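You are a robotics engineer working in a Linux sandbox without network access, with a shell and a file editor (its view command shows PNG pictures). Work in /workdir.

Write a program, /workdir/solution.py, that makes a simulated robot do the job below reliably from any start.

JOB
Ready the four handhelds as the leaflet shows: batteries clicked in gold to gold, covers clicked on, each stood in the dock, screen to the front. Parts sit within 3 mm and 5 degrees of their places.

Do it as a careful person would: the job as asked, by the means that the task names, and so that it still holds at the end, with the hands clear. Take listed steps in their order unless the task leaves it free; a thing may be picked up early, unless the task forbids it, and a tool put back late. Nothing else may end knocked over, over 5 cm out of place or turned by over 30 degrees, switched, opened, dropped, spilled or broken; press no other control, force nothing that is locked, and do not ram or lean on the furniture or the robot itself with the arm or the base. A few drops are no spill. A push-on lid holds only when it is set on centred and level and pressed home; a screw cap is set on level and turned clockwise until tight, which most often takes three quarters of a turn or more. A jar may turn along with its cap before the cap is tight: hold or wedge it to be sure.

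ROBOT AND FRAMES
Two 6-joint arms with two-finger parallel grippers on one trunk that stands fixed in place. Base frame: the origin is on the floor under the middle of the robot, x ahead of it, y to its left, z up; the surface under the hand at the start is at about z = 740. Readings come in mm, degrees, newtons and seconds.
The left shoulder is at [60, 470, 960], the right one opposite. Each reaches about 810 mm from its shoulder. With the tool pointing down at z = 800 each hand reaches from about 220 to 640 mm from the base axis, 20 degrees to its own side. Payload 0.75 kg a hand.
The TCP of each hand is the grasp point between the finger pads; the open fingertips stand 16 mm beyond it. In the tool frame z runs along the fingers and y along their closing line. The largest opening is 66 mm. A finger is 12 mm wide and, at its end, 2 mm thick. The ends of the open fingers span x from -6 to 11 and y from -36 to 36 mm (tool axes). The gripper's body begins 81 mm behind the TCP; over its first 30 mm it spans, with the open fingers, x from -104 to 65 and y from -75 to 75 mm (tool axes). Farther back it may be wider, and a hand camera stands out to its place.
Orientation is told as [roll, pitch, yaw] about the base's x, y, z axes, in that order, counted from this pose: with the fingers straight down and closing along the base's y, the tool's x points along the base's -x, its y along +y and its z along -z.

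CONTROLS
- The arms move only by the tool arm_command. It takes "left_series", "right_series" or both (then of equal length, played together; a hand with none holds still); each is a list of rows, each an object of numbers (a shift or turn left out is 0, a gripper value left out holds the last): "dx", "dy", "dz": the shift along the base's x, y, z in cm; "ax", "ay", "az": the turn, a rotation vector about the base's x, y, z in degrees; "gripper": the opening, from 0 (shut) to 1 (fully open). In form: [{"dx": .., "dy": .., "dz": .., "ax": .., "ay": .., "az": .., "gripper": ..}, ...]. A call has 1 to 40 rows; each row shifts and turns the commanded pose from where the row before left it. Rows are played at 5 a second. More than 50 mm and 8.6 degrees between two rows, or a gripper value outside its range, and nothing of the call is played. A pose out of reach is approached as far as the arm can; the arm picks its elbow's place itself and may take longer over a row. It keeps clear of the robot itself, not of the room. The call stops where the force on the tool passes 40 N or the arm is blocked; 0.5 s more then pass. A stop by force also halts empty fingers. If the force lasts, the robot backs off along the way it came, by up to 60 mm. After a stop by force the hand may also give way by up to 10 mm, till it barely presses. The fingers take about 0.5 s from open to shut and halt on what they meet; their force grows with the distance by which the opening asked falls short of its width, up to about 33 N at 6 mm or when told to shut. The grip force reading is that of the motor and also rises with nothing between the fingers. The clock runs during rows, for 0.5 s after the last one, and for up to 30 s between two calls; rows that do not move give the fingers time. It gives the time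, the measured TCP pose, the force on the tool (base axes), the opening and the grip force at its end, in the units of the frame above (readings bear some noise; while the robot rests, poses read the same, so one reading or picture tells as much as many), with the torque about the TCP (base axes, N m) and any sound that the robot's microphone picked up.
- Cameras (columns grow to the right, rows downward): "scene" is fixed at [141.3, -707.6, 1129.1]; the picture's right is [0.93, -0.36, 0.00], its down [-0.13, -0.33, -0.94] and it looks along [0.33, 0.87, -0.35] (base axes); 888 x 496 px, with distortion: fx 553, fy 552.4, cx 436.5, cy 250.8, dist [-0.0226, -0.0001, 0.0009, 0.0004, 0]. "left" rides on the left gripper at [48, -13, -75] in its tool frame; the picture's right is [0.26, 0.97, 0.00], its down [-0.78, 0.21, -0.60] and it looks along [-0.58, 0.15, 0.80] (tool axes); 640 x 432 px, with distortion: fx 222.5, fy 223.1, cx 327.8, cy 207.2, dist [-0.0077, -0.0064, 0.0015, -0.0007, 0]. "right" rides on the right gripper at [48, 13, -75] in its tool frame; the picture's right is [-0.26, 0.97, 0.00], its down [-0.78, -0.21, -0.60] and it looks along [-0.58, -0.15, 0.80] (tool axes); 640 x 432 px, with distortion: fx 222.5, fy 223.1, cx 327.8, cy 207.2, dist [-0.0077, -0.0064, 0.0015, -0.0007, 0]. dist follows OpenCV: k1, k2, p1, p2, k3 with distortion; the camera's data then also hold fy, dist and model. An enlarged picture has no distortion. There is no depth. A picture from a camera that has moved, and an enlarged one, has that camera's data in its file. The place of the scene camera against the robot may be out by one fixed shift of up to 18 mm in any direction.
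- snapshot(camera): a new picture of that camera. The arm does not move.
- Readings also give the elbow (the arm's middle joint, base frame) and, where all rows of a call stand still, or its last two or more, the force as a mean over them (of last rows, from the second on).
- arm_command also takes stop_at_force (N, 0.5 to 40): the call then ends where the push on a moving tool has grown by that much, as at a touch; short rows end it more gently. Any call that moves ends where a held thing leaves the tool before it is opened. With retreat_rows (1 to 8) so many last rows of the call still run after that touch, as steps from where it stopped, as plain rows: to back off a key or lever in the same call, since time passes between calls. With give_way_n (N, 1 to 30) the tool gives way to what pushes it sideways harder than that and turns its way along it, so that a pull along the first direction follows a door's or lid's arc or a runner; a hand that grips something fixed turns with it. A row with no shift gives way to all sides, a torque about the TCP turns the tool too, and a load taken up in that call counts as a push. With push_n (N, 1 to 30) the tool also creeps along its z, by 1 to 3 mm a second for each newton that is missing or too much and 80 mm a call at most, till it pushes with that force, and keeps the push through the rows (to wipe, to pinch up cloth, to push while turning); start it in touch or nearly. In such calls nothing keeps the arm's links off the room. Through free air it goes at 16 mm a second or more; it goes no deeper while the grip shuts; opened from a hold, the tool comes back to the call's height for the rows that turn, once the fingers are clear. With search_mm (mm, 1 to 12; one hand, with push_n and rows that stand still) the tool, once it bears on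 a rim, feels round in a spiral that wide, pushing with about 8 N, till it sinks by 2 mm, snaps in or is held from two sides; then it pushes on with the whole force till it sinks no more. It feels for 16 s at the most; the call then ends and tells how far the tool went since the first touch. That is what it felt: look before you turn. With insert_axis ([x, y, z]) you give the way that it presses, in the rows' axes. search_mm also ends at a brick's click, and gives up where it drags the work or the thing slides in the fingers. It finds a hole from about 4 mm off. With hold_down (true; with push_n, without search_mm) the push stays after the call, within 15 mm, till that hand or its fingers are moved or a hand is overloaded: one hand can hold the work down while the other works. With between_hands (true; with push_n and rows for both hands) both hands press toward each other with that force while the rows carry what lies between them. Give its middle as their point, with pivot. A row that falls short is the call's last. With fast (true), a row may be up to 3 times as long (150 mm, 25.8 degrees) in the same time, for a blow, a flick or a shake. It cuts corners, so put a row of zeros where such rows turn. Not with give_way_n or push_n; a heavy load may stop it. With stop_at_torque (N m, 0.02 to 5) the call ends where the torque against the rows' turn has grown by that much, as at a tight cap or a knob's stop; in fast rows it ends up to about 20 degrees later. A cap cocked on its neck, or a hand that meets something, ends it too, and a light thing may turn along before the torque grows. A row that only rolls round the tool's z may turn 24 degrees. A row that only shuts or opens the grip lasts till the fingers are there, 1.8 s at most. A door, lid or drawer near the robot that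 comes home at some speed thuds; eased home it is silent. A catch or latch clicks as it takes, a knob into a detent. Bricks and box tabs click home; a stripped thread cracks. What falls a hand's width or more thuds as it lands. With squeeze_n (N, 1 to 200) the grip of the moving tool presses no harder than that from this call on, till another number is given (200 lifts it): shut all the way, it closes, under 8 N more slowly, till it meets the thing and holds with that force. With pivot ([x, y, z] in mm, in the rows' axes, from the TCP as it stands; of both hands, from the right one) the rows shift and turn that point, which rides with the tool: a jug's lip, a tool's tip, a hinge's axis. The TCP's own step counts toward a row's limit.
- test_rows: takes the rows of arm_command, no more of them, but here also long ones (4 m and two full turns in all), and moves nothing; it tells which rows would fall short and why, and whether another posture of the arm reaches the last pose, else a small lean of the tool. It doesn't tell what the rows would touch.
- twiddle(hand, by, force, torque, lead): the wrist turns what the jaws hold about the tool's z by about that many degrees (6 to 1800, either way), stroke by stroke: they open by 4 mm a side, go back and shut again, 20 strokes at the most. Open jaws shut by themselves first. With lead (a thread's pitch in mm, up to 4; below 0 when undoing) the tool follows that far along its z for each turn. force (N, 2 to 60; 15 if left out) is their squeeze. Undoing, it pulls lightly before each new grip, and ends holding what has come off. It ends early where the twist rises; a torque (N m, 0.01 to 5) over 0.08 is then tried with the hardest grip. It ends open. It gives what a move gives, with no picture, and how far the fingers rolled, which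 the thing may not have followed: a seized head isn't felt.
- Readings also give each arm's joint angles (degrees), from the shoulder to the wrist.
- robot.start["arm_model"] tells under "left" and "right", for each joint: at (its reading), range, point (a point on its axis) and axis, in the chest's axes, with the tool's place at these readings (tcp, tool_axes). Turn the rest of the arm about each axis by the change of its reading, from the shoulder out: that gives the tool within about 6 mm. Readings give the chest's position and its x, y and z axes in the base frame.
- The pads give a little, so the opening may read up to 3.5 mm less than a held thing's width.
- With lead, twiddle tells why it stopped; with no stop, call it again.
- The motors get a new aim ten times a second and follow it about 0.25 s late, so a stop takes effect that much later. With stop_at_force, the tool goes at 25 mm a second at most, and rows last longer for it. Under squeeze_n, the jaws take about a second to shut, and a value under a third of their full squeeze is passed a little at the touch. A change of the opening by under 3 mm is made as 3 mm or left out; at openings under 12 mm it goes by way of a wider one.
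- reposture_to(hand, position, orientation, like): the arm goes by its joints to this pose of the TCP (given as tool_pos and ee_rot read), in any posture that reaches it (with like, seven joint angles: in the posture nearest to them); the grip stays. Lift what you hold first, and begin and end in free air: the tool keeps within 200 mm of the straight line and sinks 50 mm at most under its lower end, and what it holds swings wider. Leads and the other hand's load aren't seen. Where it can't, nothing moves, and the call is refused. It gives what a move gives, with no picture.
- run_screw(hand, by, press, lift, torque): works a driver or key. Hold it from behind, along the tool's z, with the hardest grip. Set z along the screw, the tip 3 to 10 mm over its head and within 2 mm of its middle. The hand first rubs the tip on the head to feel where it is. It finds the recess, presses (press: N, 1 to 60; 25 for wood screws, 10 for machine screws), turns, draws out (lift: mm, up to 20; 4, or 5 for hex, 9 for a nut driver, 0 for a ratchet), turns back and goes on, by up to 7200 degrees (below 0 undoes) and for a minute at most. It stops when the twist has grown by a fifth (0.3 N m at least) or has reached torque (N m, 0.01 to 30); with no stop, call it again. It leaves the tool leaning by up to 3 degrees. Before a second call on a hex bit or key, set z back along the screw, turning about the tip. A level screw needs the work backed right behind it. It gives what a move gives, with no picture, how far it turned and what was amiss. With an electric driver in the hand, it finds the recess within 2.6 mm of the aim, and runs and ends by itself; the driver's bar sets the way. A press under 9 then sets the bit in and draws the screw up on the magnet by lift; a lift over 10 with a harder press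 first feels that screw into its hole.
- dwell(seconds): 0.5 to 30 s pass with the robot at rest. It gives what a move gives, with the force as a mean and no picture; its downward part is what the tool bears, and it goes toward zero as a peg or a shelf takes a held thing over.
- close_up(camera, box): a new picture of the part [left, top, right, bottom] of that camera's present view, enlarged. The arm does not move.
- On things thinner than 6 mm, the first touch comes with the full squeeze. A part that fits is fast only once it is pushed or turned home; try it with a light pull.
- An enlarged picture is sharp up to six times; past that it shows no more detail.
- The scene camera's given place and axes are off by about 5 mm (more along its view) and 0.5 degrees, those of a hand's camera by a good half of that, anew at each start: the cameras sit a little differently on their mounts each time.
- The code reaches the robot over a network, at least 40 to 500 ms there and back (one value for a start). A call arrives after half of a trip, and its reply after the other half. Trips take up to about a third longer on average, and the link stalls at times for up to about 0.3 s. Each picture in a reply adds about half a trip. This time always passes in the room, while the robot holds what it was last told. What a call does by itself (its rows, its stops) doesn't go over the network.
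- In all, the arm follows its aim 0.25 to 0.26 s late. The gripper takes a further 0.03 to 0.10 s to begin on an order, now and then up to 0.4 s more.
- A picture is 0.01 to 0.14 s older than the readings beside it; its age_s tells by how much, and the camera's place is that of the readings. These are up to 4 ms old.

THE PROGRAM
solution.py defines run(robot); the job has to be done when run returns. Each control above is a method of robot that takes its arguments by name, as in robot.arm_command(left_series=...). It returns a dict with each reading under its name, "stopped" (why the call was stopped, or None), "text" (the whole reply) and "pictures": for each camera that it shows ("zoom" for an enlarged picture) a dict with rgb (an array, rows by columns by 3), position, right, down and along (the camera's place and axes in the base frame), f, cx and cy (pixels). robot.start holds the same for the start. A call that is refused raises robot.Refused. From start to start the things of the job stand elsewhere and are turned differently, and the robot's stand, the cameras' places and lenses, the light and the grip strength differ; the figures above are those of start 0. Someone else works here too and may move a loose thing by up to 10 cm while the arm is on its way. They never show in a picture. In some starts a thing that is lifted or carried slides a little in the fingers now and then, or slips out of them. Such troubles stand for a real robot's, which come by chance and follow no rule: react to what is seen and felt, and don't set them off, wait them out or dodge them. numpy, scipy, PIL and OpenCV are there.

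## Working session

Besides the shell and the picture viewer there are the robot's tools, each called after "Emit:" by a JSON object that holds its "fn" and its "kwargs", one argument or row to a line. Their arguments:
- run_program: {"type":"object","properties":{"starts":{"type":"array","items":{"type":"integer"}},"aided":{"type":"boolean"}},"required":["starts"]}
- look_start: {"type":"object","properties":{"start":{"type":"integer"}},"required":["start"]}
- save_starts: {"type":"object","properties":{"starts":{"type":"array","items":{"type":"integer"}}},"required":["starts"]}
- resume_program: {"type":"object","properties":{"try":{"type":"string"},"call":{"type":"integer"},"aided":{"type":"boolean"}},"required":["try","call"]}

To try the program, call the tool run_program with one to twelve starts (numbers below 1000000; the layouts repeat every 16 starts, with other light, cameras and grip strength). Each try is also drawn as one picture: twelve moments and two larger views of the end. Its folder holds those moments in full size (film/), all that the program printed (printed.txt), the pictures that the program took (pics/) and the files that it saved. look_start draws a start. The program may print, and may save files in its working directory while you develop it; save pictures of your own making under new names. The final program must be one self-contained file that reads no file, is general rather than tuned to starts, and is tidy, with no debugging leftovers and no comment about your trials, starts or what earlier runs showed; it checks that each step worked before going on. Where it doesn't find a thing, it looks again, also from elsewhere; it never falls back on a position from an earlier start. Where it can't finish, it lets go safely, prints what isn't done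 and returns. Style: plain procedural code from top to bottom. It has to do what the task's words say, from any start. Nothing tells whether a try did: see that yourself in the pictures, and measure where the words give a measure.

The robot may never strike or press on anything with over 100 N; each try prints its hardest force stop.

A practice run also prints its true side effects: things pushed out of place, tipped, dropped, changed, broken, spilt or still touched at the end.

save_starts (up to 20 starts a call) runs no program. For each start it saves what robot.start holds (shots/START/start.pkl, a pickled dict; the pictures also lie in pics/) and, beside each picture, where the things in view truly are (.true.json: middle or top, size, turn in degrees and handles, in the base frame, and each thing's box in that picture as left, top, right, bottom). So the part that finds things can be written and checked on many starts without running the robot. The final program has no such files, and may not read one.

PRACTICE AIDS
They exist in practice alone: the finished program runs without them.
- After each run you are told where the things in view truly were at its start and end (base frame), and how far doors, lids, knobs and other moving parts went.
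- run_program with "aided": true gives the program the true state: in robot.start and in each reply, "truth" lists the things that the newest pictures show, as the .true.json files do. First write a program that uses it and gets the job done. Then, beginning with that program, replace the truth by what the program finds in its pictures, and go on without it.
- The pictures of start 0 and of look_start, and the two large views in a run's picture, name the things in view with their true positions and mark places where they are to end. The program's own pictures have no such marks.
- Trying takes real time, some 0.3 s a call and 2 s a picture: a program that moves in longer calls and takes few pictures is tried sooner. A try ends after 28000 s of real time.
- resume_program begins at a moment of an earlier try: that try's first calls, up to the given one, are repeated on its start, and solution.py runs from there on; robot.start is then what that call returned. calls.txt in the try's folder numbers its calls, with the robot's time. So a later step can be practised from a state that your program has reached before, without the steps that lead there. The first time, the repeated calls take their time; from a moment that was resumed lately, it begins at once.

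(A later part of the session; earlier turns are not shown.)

```bash
cd /workdir && wc -l src/*.py && cat src/1_base.py src/2_vision.py
```

```text
  322 src/1_base.py
  260 src/2_vision.py
  221 src/3_motion.py
   86 src/4_survey.py
   87 src/5_plan.py
  126 src/6_steps.py
 1102 total
"""Readies four handhelds: batteries in, covers on, each stood in the dock.

Lengths are in mm and poses are 4x4 matrices in the base frame. Things are found by fitting the
edges of small models to hand-camera pictures. The same pictures calibrate the soft arms.
"""
from itertools import combinations, permutations, product

import cv2
import numpy as np

DEG = np.pi / 180
TABLE = 740.0
SIDE = {"left": 1.0, "right": -1.0}
OTHER = {"left": "right", "right": "left"}

ARMS = {}       # hand -> readings, calibration and what it holds
THINGS = []     # what lies or stands on the table, each a dict with kind and pose


class Mishap(Exception):
    """A step did not work: the table has to be looked over before going on."""


# ---------------------------------------------------------------- poses

def rot(vector):
    return cv2.Rodrigues(np.asarray(vector, float))[0]


def rotvec(matrix):
    return cv2.Rodrigues(np.ascontiguousarray(matrix[:3, :3]))[0].ravel()


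def pose(rotation, position):
    result = np.eye(4)
    result[:3, :3], result[:3, 3] = rotation, position
    return result


def frame(x=0.0, y=0.0, z=0.0, roll=0.0, pitch=0.0, yaw=0.0):
    return pose(rot([0, 0, yaw * DEG]) @ rot([0, pitch * DEG, 0]) @ rot([roll * DEG, 0, 0]), [x, y, z])


def inv(p):
    return pose(p[:3, :3].T, -p[:3, :3].T @ p[:3, 3])


def apply(p, points):
    return np.asarray(points) @ p[:3, :3].T + p[:3, 3]


def shifted(p, vector):
    return pose(p[:3, :3], p[:3, 3] + vector)


def raised(p, height):
    return shifted(p, [0, 0, height])


def nudged(p, step):
    """The pose after a shift and a turn about its own origin, both in the outer axes."""
    return pose(rot(step[3:]) @ p[:3, :3], p[:3, 3] + step[:3])


def difference(a, b):
    """The step that nudges b onto a."""
    return np.r_[a[:3, 3] - b[:3, 3], rotvec(a[:3, :3] @ b[:3, :3].T)]


def distance(a, b):
    return np.linalg.norm(a[:3, 3] - b[:3, 3])


def angle(a, b):
    return np.linalg.norm(difference(a, b)[3:]) / DEG


def heading(p):
    return np.arctan2(p[1, 0], p[0, 0]) / DEG


def unit(vectors):
    return vectors / (np.linalg.norm(vectors, axis=-1, keepdims=True) + 1e-12)


# ---------------------------------------------------------------- the arms

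DOWN = frame(pitch=180)
UPPER_ARM, FOREARM, HAND = np.array([59.55, 0.0, 300.0]), 300.0, 199.8
JOINT_MIN = np.radians([-175, -104, 16, -175, 8, -175])
JOINT_MAX = np.radians([175, 70, 178, 175, 126, 175])

# Calibration of one arm: joint offsets, sag per N m, shift of the base, the camera's turn on its mount.
OFFSET, SAG, SHIFT, MOUNT = slice(0, 6), slice(6, 12), slice(12, 15), slice(15, 18)
CAL_START = np.r_[np.zeros(6), np.radians([0, 0, -0.12, -0.4, -0.4, 0]), np.zeros(6)]
CAL_SPREAD = np.r_[np.radians([0.8, 0.8, 0.8, 3, 3, 3, 0.01, 0.04, 0.08, 0.3, 0.2, 0.01]),
                   [6, 6, 5], np.radians([0.25, 0.25, 0.25])]


def shoulder(hand):
    return np.array([60.0, 470.0 * SIDE[hand], 960.0])


def chain(hand, q):
    """The tool's pose, and a point on the axis and the axis of every joint."""
    s = -SIDE[hand]
    r1 = rot([0, 0, s * q[0]])
    r3 = r1 @ rot([0, q[1] + q[2], 0])
    r4 = r3 @ rot([0, 0, s * q[3]])
    r6 = r4 @ rot([0, q[4], 0]) @ rot([0, 0, s * q[5]])
    base = shoulder(hand)
    elbow = base + r1 @ rot([0, q[1], 0]) @ UPPER_ARM
    wrist = elbow + r3[:, 2] * FOREARM
    axes = np.array([[0, 0, s], r1[:, 1], r1[:, 1], s * r3[:, 2], r4[:, 1], s * r6[:, 2]])
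    return pose(r6, wrist + r6[:, 2] * HAND), np.array([base, base, elbow, wrist, wrist, wrist]), axes


def joints_for(hand, tool):
    """Joint angles of the nominal arm, elbow up; beyond its reach the arm is stretched."""
    s = -SIDE[hand]
    wrist = tool[:3, 3] - HAND * tool[:3, 2] - shoulder(hand)
    upper, crook = np.linalg.norm(UPPER_ARM), np.arctan2(UPPER_ARM[0], UPPER_ARM[2])
    bend = np.arccos(np.clip((wrist @ wrist - upper ** 2 - FOREARM ** 2) / (2 * upper * FOREARM), -1, 1))
    q1 = np.arctan2(wrist[1], wrist[0])
    q2 = (np.arctan2(np.hypot(*wrist[:2]), wrist[2]) - crook
          - np.arctan2(FOREARM * np.sin(bend), upper + FOREARM * np.cos(bend)))
    q3 = bend + crook
    m = (rot([0, 0, q1]) @ rot([0, q2 + q3, 0])).T @ tool[:3, :3]
    return np.array([s * q1, q2, q3, s * np.arctan2(m[1, 2], m[0, 2]), np.arccos(np.clip(m[2, 2], -1, 1)),
                     s * np.arctan2(m[2, 1], -m[2, 0])])


def weight_torques(hand, q):
    tool, points, axes = chain(hand, q)
    centres = np.array([(points[1] + points[2]) / 2, (points[2] + points[3]) / 2, apply(tool, [-10, 0, -115])])
    weights = np.array([7.8, 7.4, 7.4]) * (np.array([1, 2, 5]) >= np.arange(6)[:, None])
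    levers = np.einsum("jk,jki->ji", weights, centres - points[:, None]) / 1000
    return levers[:, 0] * axes[:, 1] - levers[:, 1] * axes[:, 0]


def joint_errors(hand, q):
    cal = ARMS[hand]["cal"]
    return cal[OFFSET] + cal[SAG] * weight_torques(hand, q)


def tool_at(hand, q):
    """Where the tool truly is when the joints read q."""
    return shifted(chain(hand, q + joint_errors(hand, q))[0], ARMS[hand]["cal"][SHIFT])


def tool_now(hand):
    return tool_at(hand, ARMS[hand]["q"])


def mount(hand):
    arm = ARMS[hand]
    return nudged(arm["mount"], np.r_[arm["mount shift"], arm["cal"][MOUNT]])


def solve(hand, tool):
    """What the joints have to read for the tool to be truly at this pose."""
    q = joints_for(hand, shifted(tool, -ARMS[hand]["cal"][SHIFT]))
    return q - joint_errors(hand, q)


def spare(hand, tool):
    """Degrees left at the tightest joint, or mm left of the arm's length if that is less."""
    cal = ARMS[hand]["cal"]
    tool = shifted(tool, -cal[SHIFT])
    q = joints_for(hand, tool) - cal[OFFSET]
    length = np.linalg.norm(UPPER_ARM) + FOREARM - np.linalg.norm(apply(tool, [0, 0, -HAND]) - shoulder(hand))
    return min((q - JOINT_MIN).min() / DEG, (JOINT_MAX - q).min() / DEG, length)


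def read_tool(reply, hand):
    return frame(*reply[hand + "_tool_pos"], *reply[hand + "_ee_rot"]) @ DOWN


def read_camera(picture):
    u, _, vt = np.linalg.svd(np.array([picture["right"], picture["down"], picture["along"]]).T)
    return pose(u @ vt, picture["position"])


def take_readings(reply):
    for hand, arm in ARMS.items():
        arm.update(q=joints_for(hand, read_tool(reply, hand)), width=reply[hand + "_grip_width"],
                   force=np.array(reply[hand + "_force"]))
    return reply


def start_arms(start):
    for hand in SIDE:
        picture = start["pictures"][hand]
        ARMS[hand] = {"cal": CAL_START.copy(), "mount": inv(read_tool(start, hand)) @ read_camera(picture),
                      "mount shift": np.zeros(3), "lens": (picture["f"], np.array([picture["cx"], picture["cy"]])),
                      "held": None, "grasp": None, "clicked": False, "adrift": True}
    take_readings(start)
    for hand, arm in ARMS.items():
        arm["aim"] = aim_for(hand, arm["q"])


# ---------------------------------------------------------------- shapes

# Cross-sections of a finger from its tip back: z, range of x, range of y beyond half the opening.
FINGER = [(14.5, (-2, 9), (0, 2.8)), (-17, (-13, 15.5), (2, 16)), (-33, (-19, 21), (3, 24)),
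          (-52, (-23, 27), (3, 27)), (-78, (-30, 26), (0, 34))]

SIZE = {"handheld": np.array([55.8, 148, 20]), "battery": np.array([36, 58, 14.0]),
        "cover": np.array([45, 67, 12.5]), "dock": np.array([364, 106, 18.0])}
SEAT = {"battery": frame(0, 6, 12), "cover": frame(0, 6, 16.3)}     # in the handheld; +y is its gold, upper end
CUP_SIZE = np.array([72, 36, 42.0])
CUPS = [frame(88 * (k - 1.5), 4, 50.3, roll=-12) for k in range(4)]  # middle of each rim; -y is the dock's front
YELLOW, BLUE, LIGHT = 0, 1, 2


def finger_sections(width, side):
    return np.array([[[x, side * (width / 2 + y), z] for x in xs for y in ys] for z, xs, ys in FINGER])


def boxes_of(thing, at=None):
    """The thing as solid boxes, each a pose and a size."""
    at = thing["pose"] if at is None else at
    boxes = [(at, SIZE[thing["kind"]])] + [(at @ SEAT[part], SIZE[part]) for part in thing["parts"]]
    if thing["kind"] == "dock":
        boxes += [(at @ cup @ frame(z=-CUP_SIZE[2] / 2), CUP_SIZE) for cup in CUPS]
    return boxes


def outline_edges(at, size, radius, channel, sign, foot=1.0):
    """Edges of a rounded box, seen where they form its outline; foot weighs those of the underside."""
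    edges, half, axes = [], size / 2 - radius, np.eye(3)
    for k, si, sj in product(range(3), (-1, 1), (-1, 1)):
        n1, n2 = si * axes[(k + 1) % 3], sj * axes[(k + 2) % 3]
        middle, along = (n1 + n2) * half, axes[k] * half
        weight = foot if (n1 + n2)[2] < 0 else 1.0
        if weight:
            edges.append((apply(at, middle - along), apply(at, middle + along), at[:3, :3] @ n1, at[:3, :3] @ n2,
                          radius, True, channel, sign, weight))
    return edges


def patch_edges(at, width, length, channel, sign, sides=4):
    """Edges of a rectangle on a face that looks along the z of at; the fourth side is the one at +y."""
    half = np.array([width, length, 0]) / 2
    edges = []
    for out in np.array([[1, 0, 0], [-1, 0, 0], [0, -1, 0], [0, 1, 0]])[:sides]:
        along = np.abs(out[[1, 0, 2]]) * half
        edges.append((apply(at, out * half - along), apply(at, out * half + along), at[:3, 2], at[:3, :3] @ out,
                      0.0, False, channel, sign, 1.0))
    return edges


def battery_edges(at):
    edges = outline_edges(at, SIZE["battery"], 1.4, BLUE, 1) + patch_edges(at @ frame(0, -8, 7.1), 22.2, 30.2, BLUE, -1)
    for x in (-10, 0, 10):
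        edges += patch_edges(at @ frame(x, 23.5, 7.2), 6.1, 11, BLUE, -1, sides=3)
    return edges


def cover_edges(at):
    edges = outline_edges(at, SIZE["cover"], 1.5, LIGHT, -1, foot=0.15)
    for y in (-12, -6, 0, 6, 12):
        edges += patch_edges(at @ frame(0, y, 6.75), 24, 1.6, LIGHT, 1)[2:]
    return edges


def handheld_edges(parts):
    edges = (outline_edges(frame(), SIZE["handheld"], 4.5, YELLOW, 1)
             + patch_edges(frame(0, -52, 10.1), 34.1, 12.1, YELLOW, -1))
    if "cover" in parts:
        return edges + cover_edges(SEAT["cover"])
    if "battery" in parts:
        return edges + battery_edges(SEAT["battery"])
    edges += patch_edges(frame(0, 6.1, 4.9), 36.6, 58.4, YELLOW, -1)
    for x in (-10, 0, 10):
        edges += patch_edges(frame(x, 29.5, 5.2), 6.1, 9.1, LIGHT, 1)
    return edges


def dock_edges():
    edges = outline_edges(frame(z=1), SIZE["dock"] - [0, 0, 2], 4, LIGHT, -1, foot=0.15)
    for cup in CUPS:
        edges += outline_edges(cup @ frame(z=-CUP_SIZE[2] / 2), CUP_SIZE, 1.5, LIGHT, -1, foot=0)
        edges += patch_edges(cup @ frame(0, -18.1, -17.3, roll=90), 14, 14, LIGHT, -1)
    return edges


def sample_edges(edges, step):
    """Edges as arrays of points along them."""
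    counts = [max(2, int(np.linalg.norm(e[1] - e[0]) / step)) for e in edges]
    start, end, *rest = [np.repeat(np.array(column), counts, axis=0) for column in zip(*edges)]
    share = np.concatenate([(np.arange(n) + 0.75) / (n + 0.5) for n in counts])[:, None]
    model = dict(zip(("n1", "n2", "radius", "outline", "channel", "sign", "weight"), rest))
    return dict(model, point=start + share * (end - start), along=unit(end - start))


def model_of(thing):
    """The thing's edge points, and the boxes by which it hides its own edges."""
    kind, parts = thing["kind"], thing["parts"]
    if kind == "handheld":
        rim = [(frame(22.5 * s, 0, 8), np.array([8, 100, 4])) for s in (-1, 1)]
        rim += [(frame(0, 6.1 + 33.4 * s, 8), np.array([50, 8, 4])) for s in (-1, 1)]
        solid = [(SEAT[part], SIZE[part] - 1.6) for part in parts[-1:]]
        return sample_edges(handheld_edges(parts), 3), rim + solid
    if kind == "dock":
        return sample_edges(dock_edges(), 4), [(at, size - 2.5) for at, size in boxes_of(thing, frame())[1:]]
    return sample_edges(battery_edges(frame()) if kind == "battery" else cover_edges(frame()), 3), []


def new_thing(kind, at, parts=()):
    return {"kind": kind, "pose": at, "parts": list(parts)}


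def things(kind):
    return [thing for thing in THINGS if thing["kind"] == kind]


def flat(kind, at):
    """The pose of a thing that lies level on the table near this pose."""
    return frame(at[0, 3], at[1, 3], TABLE + SIZE[kind][2] / 2, yaw=heading(at))


# ---------------------------------------------------------------- seeing

CONTRAST = np.array([0.5, 0.35, 0.45])
SCATTER = np.random.default_rng(0).uniform(-1, 1, (900, 6)) * (np.arange(900) > 0)[:, None]


def make_view(hand, picture):
    """A picture as yellowness, blueness and brightness, with the pixels that the fingers leave free."""
    rgb = cv2.GaussianBlur(picture["rgb"].astype(np.float32), (0, 0), 0.8)
    total = rgb.sum(2) + 30
    yellow = 3 * (rgb[..., :2].mean(2) - rgb[..., 2]) / total
    arm = ARMS[hand]
    arm["q"] = joints_for(hand, read_camera(picture) @ inv(arm["mount"]))
    view = {"hand": hand, "q": arm["q"], "width": arm["width"], "image": np.dstack([yellow, -yellow, np.log(total)]),
            "f": picture["f"], "centre": np.array([picture["cx"], picture["cy"]])}
    update_view(view)
    return view


def update_view(view):
    """Places the view's camera by the present calibration and masks the fingers."""
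    hand = view["hand"]
    view["camera"] = tool_at(hand, view["q"]) @ mount(hand)
    free = np.ones(view["image"].shape[:2], np.uint8)
    for side in (-1, 1):
        corners = project(view, apply(inv(mount(hand)), finger_sections(view["width"], side)))
        for k in range(len(corners) - 1):
            hull = cv2.convexHull(corners[k:k + 2].reshape(-1, 2).round().astype(np.int32))
            cv2.fillConvexPoly(free, hull, 0)
    free = cv2.erode(free, np.ones((5, 5), np.uint8), borderValue=0)
    view["free"] = free.astype(bool)


def project(view, points):
    return points[..., :2] / np.maximum(points[..., 2:], 5.0) * view["f"] + view["centre"]


def lookup(image, pixels, *channel):
    column = np.clip(pixels[..., 0] + 0.5, 0, image.shape[1] - 1).astype(int)
    row = np.clip(pixels[..., 1] + 0.5, 0, image.shape[0] - 1).astype(int)
    return image[(row, column, *channel)]


def hidden(eye, points, boxes):
    result = np.zeros(len(points), bool)
    for at, size in boxes:
        start = apply(inv(at), eye)
        ray = apply(inv(at), points) - start + 1e-9
        a, b = (-size / 2 - start) / ray, (size / 2 - start) / ray
        enter, leave = np.minimum(a, b).max(1), np.maximum(a, b).min(1)
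        result |= (enter < leave) & (enter < 1) & (leave > 0)
    return result


def facing_edges(view, model, at, boxes):
    """The model's edge points that no solid hides, in the camera's frame, with their outward directions."""
    local = inv(view["camera"]) @ at
    point = apply(local, model["point"])
    along, n1, n2 = [model[key] @ local[:3, :3].T for key in ("along", "n1", "n2")]
    ray = unit(point)
    a, b = (n1 * ray).sum(1), (n2 * ray).sum(1)
    out = unit(np.cross(along, ray))
    out *= np.sign((out * (n2 + n1 * model["outline"][:, None])).sum(1))[:, None]
    point = point + out * model["radius"][:, None]
    index = np.nonzero(np.where(model["outline"], a * b < 0, a < -0.12) & (point[:, 2] > 15))[0]
    index = index[~hidden(view["camera"][:3, 3], apply(view["camera"], point[index]), boxes)]
    return index, point[index], out[index]


def rough_fit(view, model, at, boxes, spread):
    """Tries poses within the spread, in narrowing rounds, for the best contrast across the edges."""
    for scale in (2.0, 0.8, 0.3):
        index, point, out = facing_edges(view, model, at, boxes)
        if lookup(view["free"], project(view, point)).sum() < 8:
            break
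        keep = slice(None, None, 1 + len(index) // 130)
        index, point, out = index[keep], point[keep], out[keep]
        local = inv(view["camera"]) @ at
        steps = SCATTER * spread * scale
        shift, turn = steps[:, :3] @ local[:3, :3].T, steps[:, 3:] @ local[:3, :3].T
        pixels = project(view, point + shift[:, None] + np.cross(turn[:, None], point - local[:3, 3]))
        reach = np.maximum(1.5, np.clip(0.2 * scale * spread[:3].max(), 0.7, 5) * view["f"] / point[:, 2:])
        across = unit(out[:, :2]) * reach
        channel = model["channel"][index]
        step = lookup(view["image"], pixels - across, channel) - lookup(view["image"], pixels + across, channel)
        score = np.tanh(step * model["sign"][index] / CONTRAST[channel])
        best = steps[np.where(lookup(view["free"], pixels), score, 0.15).sum(1).argmax()]
        at = at @ nudged(frame(), best)
    return at


def find_edges(view, model, at, boxes, reach):
    """Searches the picture across each visible edge point; gives the finds and how many were sought."""
    index, point, out = facing_edges(view, model, at, boxes)
    pixels = project(view, point)
    free = lookup(view["free"], pixels)
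    index, pixels, out = index[free], pixels[free], out[free]
    if not len(index):
        return index, pixels, out, 0
    across, offsets, rows = unit(out[:, :2]), np.arange(-reach - 2.0, reach + 3), np.arange(len(index))
    profile = 0
    for aside in (-1.5, 0, 1.5):
        line = (pixels + aside * across[:, ::-1] * [1, -1])[:, None] + offsets[:, None] * across[:, None]
        profile = profile + cv2.remap(view["image"], line.astype(np.float32), None, cv2.INTER_LINEAR,
                                      borderMode=cv2.BORDER_REPLICATE)[rows, :, model["channel"][index]]
    slope = (profile[:, :-2] - profile[:, 2:]) / 6 * model["sign"][index][:, None]
    left, middle, right, offsets = slope[:, :-2], slope[:, 1:-1], slope[:, 2:], offsets[2:-2]
    peak = (middle >= left) & (middle > right) & (middle > 0.025)
    merit = np.sqrt(np.where(peak, middle, 0)) * np.exp(-0.5 * (offsets / reach) ** 2)
    k = merit.argmax(1)
    left, middle, right, found = left[rows, k], middle[rows, k], right[rows, k], peak[rows, k]
    offset = offsets[k] + 0.5 * (left - right) / np.minimum(left - 2 * middle + right, -1e-9)
    return index[found], (pixels + offset[:, None] * across)[found], out[found], len(index)


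def edge_errors(view, model, at, index, pixels, out):
    """Pixel distances of the finds from the model's edges, and how a nudge of the model changes them."""
    camera = view["camera"]
    point = apply(at, model["point"][index])
    ray = np.c_[(pixels - view["centre"]) / view["f"], np.ones(len(index))]
    normal = unit(np.cross(model["along"][index] @ at[:3, :3].T @ camera[:3, :3], ray))
    normal *= np.sign((normal * out).sum(1))[:, None]
    local = apply(inv(camera), point)
    scale = view["f"] / local[:, 2] / np.linalg.norm(normal[:, :2], axis=1)
    slope = normal @ camera[:3, :3].T * scale[:, None]
    error = ((normal * local).sum(1) + model["radius"][index]) * scale
    return error, np.c_[slope, np.cross(point - at[:3, 3], slope)]


def fine_fit(view, model, at, boxes, guess, spread, reaches=(6, 4, 3, 3)):
    """Least-squares fit of the edges, held to the guess by the spread."""
    axes = np.kron(np.eye(2), guess[:3, :3])
    prior = axes @ np.diag(spread ** -2.0) @ axes.T
    for reach in reaches:
        index, pixels, out, sought = find_edges(view, model, at, boxes, reach)
        if len(index) < 10:
            return {"pose": at, "share": 0.0, "count": 0}
        for k in range(3):
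            error, slope = edge_errors(view, model, at, index, pixels, out)
            noise = max(0.6, reach / (3 + 2 * k))
            weight = model["weight"][index] / (noise ** 2 + error ** 2) / 4
            info = slope.T @ (slope * weight[:, None])
            at = nudged(at, -np.linalg.solve(info + prior, slope.T @ (weight * error) + prior @ difference(at, guess)))
    count = (np.abs(error) < np.maximum(1.0, 0.5 * np.linalg.norm(slope[:, :3], axis=1))).sum()
    doubt = np.sqrt(np.linalg.eigvalsh(np.linalg.inv(info + prior)[:3, :3])[-1])
    return {"pose": at, "share": count / sought, "count": count, "info": info, "doubt": doubt}


def spread_of(x, y, z, roll, pitch, yaw):
    """How far a guess may be off, in mm and degrees along the thing's own axes."""
    return np.array([x, y, z, roll * DEG, pitch * DEG, yaw * DEG])


def locate(view, thing, guess, spread):
    """Fits the thing to the view near the guess."""
    model, own = model_of(thing)
    others = [box for other in THINGS if other is not thing and distance(other["pose"], guess) > 8
              for box in boxes_of(other)]
    at = rough_fit(view, model, guess, others + [(guess @ place, size) for place, size in own], spread)
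    for reaches in ((7, 4), (3, 3)):
        fit = fine_fit(view, model, at, others + [(at @ place, size) for place, size in own], guess, spread, reaches)
        at = fit["pose"]
    fit["good"] = fit["count"] >= 24 and fit["share"] > (0.45 if thing["kind"] == "dock" else 0.65)
    fit["merit"] = fit["count"] * fit["share"] ** 2 * fit["good"]
    return fit


def candidates(view, kind, height):
    """Places where a patch of the kind's colour and size shows in the view laid flat at this height."""
    cell = 6 if kind == "dock" else 4
    x, y = np.meshgrid(np.arange(120, 800, cell), np.arange(-760, 760, cell))
    local = apply(inv(view["camera"]), np.dstack([x, y, np.full(x.shape, height)]))
    pixels = project(view, local)
    seen = lookup(view["free"], pixels) & (np.linalg.norm(local, axis=2) < 2.3 * (view["camera"][2, 3] - height))
    if seen.sum() < 200:
        return []
    yellow, _, light = np.moveaxis(lookup(view["image"], pixels), 2, 0)
    table = seen & (light >= np.percentile(light[seen], 50))
    yellow = yellow - np.median(yellow[table])
    if kind in ("handheld", "battery"):
        value = np.clip(yellow / 0.6 if kind == "handheld" else -yellow / 0.4, 0, 1)
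    else:
        value = np.clip(np.median(light[table]) - light - 0.15, 0, 0.8) / 0.8 * (np.abs(yellow) < 0.3)
    value = (value * seen).astype(np.float32)
    half = SIZE[kind][:2] / 2
    radius = int(np.hypot(*half) / cell) + 4
    u, v = np.mgrid[-radius:radius + 1, -radius:radius + 1][::-1] * cell
    yaws, scores = np.arange(0, 180, 5 if kind == "dock" else 10), []
    for cos, sin in zip(np.cos(yaws * DEG), np.sin(yaws * DEG)):
        beyond = np.maximum(np.abs(u * cos + v * sin) - half[0], np.abs(v * cos - u * sin) - half[1])
        inside, ring = beyond < 0, (beyond > cell) & (beyond < 3.5 * cell)
        kernel = (inside / inside.sum() - ring / ring.sum()).astype(np.float32)
        scores.append(cv2.filter2D(value, -1, kernel, borderType=cv2.BORDER_CONSTANT))
    score, best, result = np.max(scores, 0), np.argmax(scores, 0), []
    while score.max() > 0.3 and len(result) < (1 if kind == "dock" else 8):
        k = np.unravel_index(score.argmax(), score.shape)
        result.append(frame(x[k], y[k], height - SIZE[kind][2] / 3, yaw=yaws[best[k]]))
        score[np.hypot(x - x[k], y - y[k]) < 40] = 0
    return result


def calibrate_mount(hand, views):
    """Places the camera against the fingers, whose outline shows in the brightest of many views."""
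    edges, half = [], views[0]["width"] / 2
    for s in (-1, 1):
        upper, lower = np.array([8.4, s * half, 13.9]), np.array([-1.2, s * half, 13.9])
        for a, b, out in ((upper + [0, s * 2.36, 0], [14.8, s * (half + 15.3), -17.1], [1, 0, 1]),
                          (upper, lower, [0, -s, 1]), (lower, [-17.7, s * (half + 4.5), -32.1], [0, -s, 0])):
            edges.append((a, np.array(b), [-0.6, 0, -0.8], out, 0.0, False, LIGHT, -1, 1.0))
    view = dict(views[0], image=np.max([v["image"] for v in views], 0), camera=ARMS[hand]["mount"],
                free=np.ones_like(views[0]["free"]))
    model, spread = sample_edges(edges, 1.5), spread_of(5, 5, 5, 0.05, 0.05, 0.05)
    fit = fine_fit(view, model, rough_fit(view, model, frame(), [], spread), [], frame(), spread, (10, 6, 4, 3, 3))
    if fit["share"] > 0.5:
        ARMS[hand]["mount shift"] = -fit["pose"][:3, 3]
    return fit["share"] > 0.5


def calibrate_arms(views):
    """Adjusts both arms' calibration and the things' places so that all sightings agree."""
    hands, n = list(ARMS), len(CAL_START)
    first_view = 2 * n + 3 * len(THINGS)
    shake = np.tile(spread_of(0.8, 0.8, 0.6, 0.2, 0.2, 0.1), len(views))
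    prior = np.r_[np.tile(CAL_SPREAD, 2), np.tile(spread_of(100, 100, 30, 0, 0, 30)[[0, 1, 5]], len(THINGS)), shake] ** -2
    column = {id(thing): 2 * n + 3 * k for k, thing in enumerate(THINGS)}
    blocks = []
    for k, view in enumerate(views):
        hand, q = view["hand"], view["q"]
        tool, points, axes = chain(hand, q)
        camera = tool_at(hand, q) @ mount(hand)
        joints = np.r_[np.cross(axes, camera[:3, 3] - points).T, axes.T]
        by_cal = np.c_[joints, joints * weight_torques(hand, q), np.eye(6)[:, :3], np.r_[np.zeros((3, 3)), tool[:3, :3]]]
        for sighting in view["sightings"]:
            thing, seen, lever, rows = sighting["thing"], camera @ sighting["local"], np.eye(6), np.zeros((6, len(prior)))
            lever[:3, 3:] = np.cross(np.eye(3), seen[:3, 3] - camera[:3, 3]).T
            rows[:, n * hands.index(hand):][:, :n] = lever @ by_cal
            rows[:, first_view + 6 * k:][:, :6] = lever
            rows[:, column[id(thing)]:][:, :3] = -np.eye(6)[:, [0, 1, 5]]
            root = np.linalg.cholesky(sighting["info"] + 1e-6 * np.eye(6)).T
            blocks.append((root @ rows, root @ difference(seen, thing["pose"])))
    if not blocks:
        return
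    rows, errors = np.array([b[0] for b in blocks]), np.array([b[1] for b in blocks])
    strayed = np.zeros(len(prior))
    strayed[:2 * n] = np.concatenate([ARMS[hand]["cal"] - CAL_START for hand in hands])
    weight = np.ones(len(blocks))
    for _ in range(5):
        weighted = (rows * weight[:, None, None]).reshape(-1, len(prior)).T
        step = -np.linalg.solve(weighted @ rows.reshape(-1, len(prior)) + np.diag(prior),
                                weighted @ errors.ravel() + prior * strayed)
        weight = 1 / (1 + ((rows @ step + errors) ** 2).sum(1) / 12)
    for k, hand in enumerate(hands):
        ARMS[hand]["cal"] = ARMS[hand]["cal"] + step[n * k:n * k + n]
    for thing in THINGS:
        x, y, yaw = step[column[id(thing)]:][:3]
        thing["pose"] = nudged(thing["pose"], np.array([x, y, 0, 0, 0, yaw]))
    for view in views:
        update_view(view)
```

```bash
cd /workdir && cat src/3_motion.py src/4_survey.py
```

```text
# ---------------------------------------------------------------- moving

ROW_KEYS = ("dx", "dy", "dz", "ax", "ay", "az")
DROOP = np.radians([0, 0.19, 0.13, 0, 0, 0])      # per N m: how far a joint rests from its command
STICK = np.radians([0.25, 0.32])                  # how far the command leads before joints 1 and 3 begin to move
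UP = np.array([0, 0, 1.0])
OPEN = 66.0


def box_points(at, size, step):
    """Points on the surface of a box."""
    grid = np.array(list(product(*[np.linspace(-1, 1, 2 + int(side / step)) for side in size])))
    return apply(at, grid[np.abs(grid).max(1) == 1] * size / 2)


BODY = np.r_[box_points(frame(-18, 0, -116), np.array([172, 150, 70]), 30),
             box_points(frame(50, 0, -80), np.array([36, 60, 30]), 30),
             box_points(frame(0, 0, -200), np.array([80, 80, 80]), 41)]


def hand_points(width):
    """Points on the hand's surface in the tool frame: the fingers first."""
    sections = np.array([finger_sections(width, side) for side in (-1, 1)])
    between = [sections[:, :-1] + share * np.diff(sections, axis=1) for share in (0, 0.25, 0.5, 0.75)]
    return np.r_[np.reshape(between, (-1, 3)), BODY]


def obstacles(*ignored):
    return [box for thing in THINGS if not any(thing is other for other in ignored) for box in boxes_of(thing)]


def leaflet_zone():
    """The space behind the dock in which the leaflet stands."""
    feet = [frame(dock["pose"][0, 3] + 110, dock["pose"][1, 3], TABLE, pitch=15) for dock in things("dock")]
    return [(foot @ frame(100, 0, 140), np.array([200, 640, 280])) for foot in feet]


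def clearance(points, boxes):
    """The least distance of the points from the table and the boxes."""
    result = points[:, 2].min() - TABLE
    low, high = points.min(0), points.max(0)
    for at, size in boxes:
        if np.linalg.norm(np.clip(at[:3, 3], low, high) - at[:3, 3]) < np.linalg.norm(size) / 2 + result:
            beyond = np.abs((points - at[:3, 3]) @ at[:3, :3]) - size / 2
            gaps = np.linalg.norm(np.maximum(beyond, 0), axis=1) + np.minimum(beyond.max(1), 0)
            result = min(result, gaps.min())
    return result


def moving_points(hand):
    """The hand and what it holds, in the tool frame."""
    arm = ARMS[hand]
    load = boxes_of(arm["held"], inv(arm["grasp"])) if arm["held"] else []
    return np.concatenate([hand_points(arm["width"])] + [box_points(at, size, 20) for at, size in load])


def note(reply):
    """Takes in the readings of a reply; a held thing goes with its hand."""
    take_readings(reply)
    for hand, arm in ARMS.items():
        if arm["held"]:
            arm["held"]["pose"] = tool_now(hand) @ inv(arm["grasp"])
    return reply


def rows_between(hand, start, end, longest):
    """Rows that take the command from one set of joint angles straight to another."""
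    count = 1
    while True:
        tools = [chain(hand, q)[0] for q in np.linspace(start, end, count + 1)]
        steps = np.array([difference(b, a) for a, b in zip(tools, tools[1:])]) / np.repeat([10, DEG], 3)
        excess = max(np.linalg.norm(steps[:, :3], axis=1).max() * 10 / longest,
                     np.linalg.norm(steps[:, 3:], axis=1).max() / 8.2)
        if excess <= 1:
            return [dict(zip(ROW_KEYS, map(float, step))) for step in steps]
        count = max(count + 1, int(count * excess))


def play(robot, hand, rows):
    """Plays rows and tells why they stopped, if they did; the command then starts afresh from where the arm is."""
    arm = ARMS[hand]
    for first in range(0, len(rows), 40):
        reply = note(robot.arm_command(**{hand + "_series": rows[first:first + 40]}))
        arm["clicked"] |= "snap" in reply["text"]
        if reply["stopped"] or "out of reach" in reply["text"]:
            arm.update(aim=aim_for(hand, arm["q"]), adrift=True)
            return reply["stopped"] or "out of reach"
    return None


def command(robot, hand, aims, longest=45):
    """Sends the command through these joint angles."""
    arm = ARMS[hand]
    aims = [arm["aim"]] + [np.clip(aim, JOINT_MIN, JOINT_MAX) for aim in aims]
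    arm["aim"] = aims[-1]
    stopped = play(robot, hand, [row for a, b in zip(aims, aims[1:]) for row in rows_between(hand, a, b, longest)])
    if stopped:
        raise Mishap(f"the {hand} hand was stopped: {stopped}")


def anchor(robot, hand):
    """Gives the present aim as an absolute pose, so that the relative rows count from a known one."""
    arm = ARMS[hand]
    tool = chain(hand, arm["aim"])[0]
    r = (tool @ DOWN)[:3, :3]
    angles = np.array([np.arctan2(r[2, 1], r[2, 2]), -np.arcsin(r[2, 0]), np.arctan2(r[1, 0], r[0, 0])]) / DEG
    try:
        note(robot.reposture_to(hand=hand, position=tool[:3, 3].tolist(), orientation=angles.tolist(),
                                like=np.insert(arm["aim"] / DEG, 2, 0).tolist()))
        arm["adrift"] = False
    except robot.Refused:
        pass


def aim_for(hand, q):
    return q - DROOP * weight_torques(hand, q)


def route(hand, goal):
    """Joint angles for the lowest way to the goal that keeps clear of everything."""
    points, boxes = moving_points(hand), obstacles(ARMS[hand]["held"])
    start = tool_now(hand)
    lows = [apply(tool, points)[:, 2].min() for tool in (start, goal)]
    needed = min(18, *[clearance(apply(tool, points), boxes) - 4 for tool in (start, goal)])
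    best = -np.inf, None
    for height in TABLE + np.array([0, 40, 55, 75, 100, 140, 190]):
        ends = [solve(hand, raised(tool, max(0, height - low))) for tool, low in zip((start, goal), lows)]
        way = [ARMS[hand]["q"]]
        for q in np.linspace(*ends, 2 + int(np.abs(ends[1] - ends[0]).max() / (15 * DEG))):
            tool = tool_at(hand, q)
            lack = height - apply(tool, points)[:, 2].min()
            lifted = solve(hand, raised(tool, lack)) if lack > 3 else q
            way.append(lifted if np.abs(lifted - q).max() < 45 * DEG else q)
        way.append(solve(hand, goal))
        least = min(clearance(apply(tool_at(hand, q), points), boxes)
                    for a, b in zip(way, way[1:]) for q in np.linspace(a, b, 4, endpoint=False))
        best = max(best, (least, way), key=lambda option: option[0])
        if least >= needed:
            break
    if best[0] < min(needed, 4):
        raise Mishap(f"the {hand} hand has no clear way")
    return [b for a, b in zip(best[1], best[1][1:]) if np.abs(b - a).max() > 1e-3] or best[1][-1:]


def travel(robot, hand, goal):
    """Goes through free air to within some millimetres of the goal."""
    command(robot, hand, [aim_for(hand, q) for q in route(hand, goal)])
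    if ARMS[hand]["adrift"]:
        anchor(robot, hand)


def step_to(robot, hand, goal):
    """A short move from where the tool has truly got to. Joints that stick get a lead only while they are to move."""
    arm = ARMS[hand]
    change, rest = solve(hand, goal) - arm["q"], aim_for(hand, arm["q"])
    lead, sticky = arm["aim"] - rest, [0, 2]
    way = np.clip(change[sticky] / (0.2 * DEG), -1, 1)
    lead[sticky] = np.maximum(lead[sticky] * np.sign(way), STICK) * way
    command(robot, hand, [rest + lead + change], longest=25)


def offset_from(hand, goal, back):
    """How far the tool is from the goal along the direction back, and across it."""
    error = tool_now(hand)[:3, 3] - goal[:3, 3]
    return error @ back, np.linalg.norm(np.cross(error, back))


def approach(robot, hand, goal, back, gaps, tolerance=np.inf):
    """Closes in on the goal from the direction back, through the gaps, and stays at the last until it is in line."""
    for k, gap in enumerate(list(gaps) + [gaps[-1]] * 5):
        height, aside = offset_from(hand, goal, back)
        if k >= len(gaps) and aside < tolerance:
            break
        step = 0.85 * difference(shifted(goal, back * height), tool_now(hand))
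        step[:3] += back * min(gap - height, 0)
        step_to(robot, hand, nudged(tool_now(hand), step))


def back_off(robot, hand, shift):
    command(robot, hand, [aim_for(hand, solve(hand, shifted(tool_now(hand), shift)))], longest=15)


def press(robot, hand, back, force):
    """Leans harder and harder on what the tool touches until it clicks or the force is reached."""
    arm = ARMS[hand]
    for _ in range(14):
        if arm["clicked"] or arm["force"] @ back > force:
            break
        command(robot, hand, [arm["aim"] + solve(hand, shifted(tool_now(hand), -2.5 * back)) - arm["q"]])
        print("   press", arm["force"], tool_now(hand)[:3, 3])


def set_grip(robot, hand, width):
    play(robot, hand, [{"gripper": width / OPEN}, {}])


def rest_pose(hand):
    return frame(300, 480 * SIDE[hand], 1000) @ DOWN


def park(robot, hand):
    if distance(tool_now(hand), rest_pose(hand)) > 40:
        travel(robot, hand, rest_pose(hand))


def look(robot, hand, box):
    return make_view(hand, robot.close_up(camera=hand, box=box)["pictures"]["zoom"])


def look_at(robot, hand, *solids):
    """A close-up that frames these boxes."""
    f, centre = ARMS[hand]["lens"]
    corners = np.concatenate([box_points(at, size + 24, 1000) for at, size in solids])
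    pixels = project({"f": f, "centre": centre}, apply(inv(tool_now(hand) @ mount(hand)), corners))
    whole = np.array([640, 432])
    low, high = np.clip(pixels.min(0), 0, whole), np.clip(pixels.max(0), 0, whole)
    size = whole * np.clip(((high - low) / whole).max(), 0.25, 1)
    corner = np.clip((low + high - size) / 2, 0, whole - size)
    return look(robot, hand, [int(v) for v in (*corner, *(corner + size))])


# ---------------------------------------------------------------- looking the table over

SURVEY_BOX = [60, 0, 580, 310]
SURVEY = [(270, 500, 1000, 0, 0, 0), (450, 500, 990, 0, 0, -30), (430, 330, 970, 0, 15, -75), (300, 300, 930, -20, 0, 35),
          (270, 130, 980, 0, 0, 0), (430, 110, 960, 0, -30, -10), (330, 40, 930, 0, -25, -150)]
COUNT = {"dock": 1, "handheld": 4, "battery": 4, "cover": 4}


def survey_pose(hand, x, y, z, roll, pitch, yaw):
    s = SIDE[hand]
    return frame(x, s * y, z, s * roll, pitch, s * yaw) @ DOWN


def sighting_of(view, thing, fit):
    return {"thing": thing, "local": inv(view["camera"]) @ fit["pose"], "info": fit["info"], "merit": fit["merit"]}


def sight(view, spread):
    """Fits the models, either way round, to every likely patch of the view."""
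    view["sightings"] = []
    for kind in COUNT:
        for guess in candidates(view, kind, TABLE + SIZE[kind][2]):
            thing = new_thing(kind, guess)
            fits = [locate(view, thing, guess @ frame(yaw=turn), spread * (2 if kind == "dock" else 1))
                    for turn in ((0,) if kind == "cover" else (0, 180))]
            fit = max(fits, key=lambda f: f["merit"])
            if fit["good"]:
                view["sightings"].append(sighting_of(view, thing, fit))


def gather(views, radius):
    """Makes one thing of the sightings that lie within the radius of a better one."""
    THINGS.clear()
    for view, sighting in sorted([(v, s) for v in views for s in v["sightings"]], key=lambda pair: -pair[1]["merit"]):
        kind = sighting["thing"]["kind"]
        seen = flat(kind, view["camera"] @ sighting["local"])
        near = [thing for thing in things(kind) if distance(thing["pose"], seen) < radius]
        if not near:
            THINGS.append(new_thing(kind, seen))
        sighting["thing"] = (near or THINGS[-1:])[0]
        if angle(sighting["thing"]["pose"], seen) > 90:
            sighting["local"] = sighting["local"] @ frame(yaw=180)


def confirm(views):
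    """Tries every supposed thing, either way round, on all views and keeps those that are borne out best."""
    supposed = [dict(thing, pose=thing["pose"] @ frame(yaw=turn)) for thing in THINGS
                for turn in ((0,) if thing["kind"] == "cover" else (0, 180))]
    THINGS.clear()
    trials = [(thing, [locate(view, thing, thing["pose"], spread_of(3, 3, 2, 0.5, 0.5, 1.5)) for view in views])
              for thing in supposed]
    for view in views:
        view["sightings"] = []
    for thing, fits in sorted(trials, key=lambda trial: -sum(fit["merit"] for fit in trial[1])):
        taken = [box for other in THINGS for box in boxes_of(other)]
        if (max(fit["merit"] for fit in fits) > 30 and len(things(thing["kind"])) < COUNT[thing["kind"]]
                and clearance(apply(thing["pose"], [[0, 0, 0]]), taken) > 0):
            THINGS.append(thing)
            for view, fit in zip(views, fits):
                view["sightings"] += [sighting_of(view, thing, fit)] if fit["good"] else []


def take_views(robot, poses):
    views = []
    for hand in SIDE:
        park(robot, OTHER[hand])
        for numbers in poses:
            travel(robot, hand, survey_pose(hand, *numbers))
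            views.append(look(robot, hand, SURVEY_BOX))
    return views


def first_survey(views):
    """Finds the things and, by them, calibrates the arms."""
    for hand in SIDE:
        calibrate_mount(hand, [view for view in views if view["hand"] == hand])
    for view in views:
        update_view(view)
        sight(view, spread_of(6, 6, 10, 2.5, 2.5, 6))
    for radius in (0, 35, 25):
        gather(views, radius)
        calibrate_arms(views)
    confirm(views)
    calibrate_arms(views)
```

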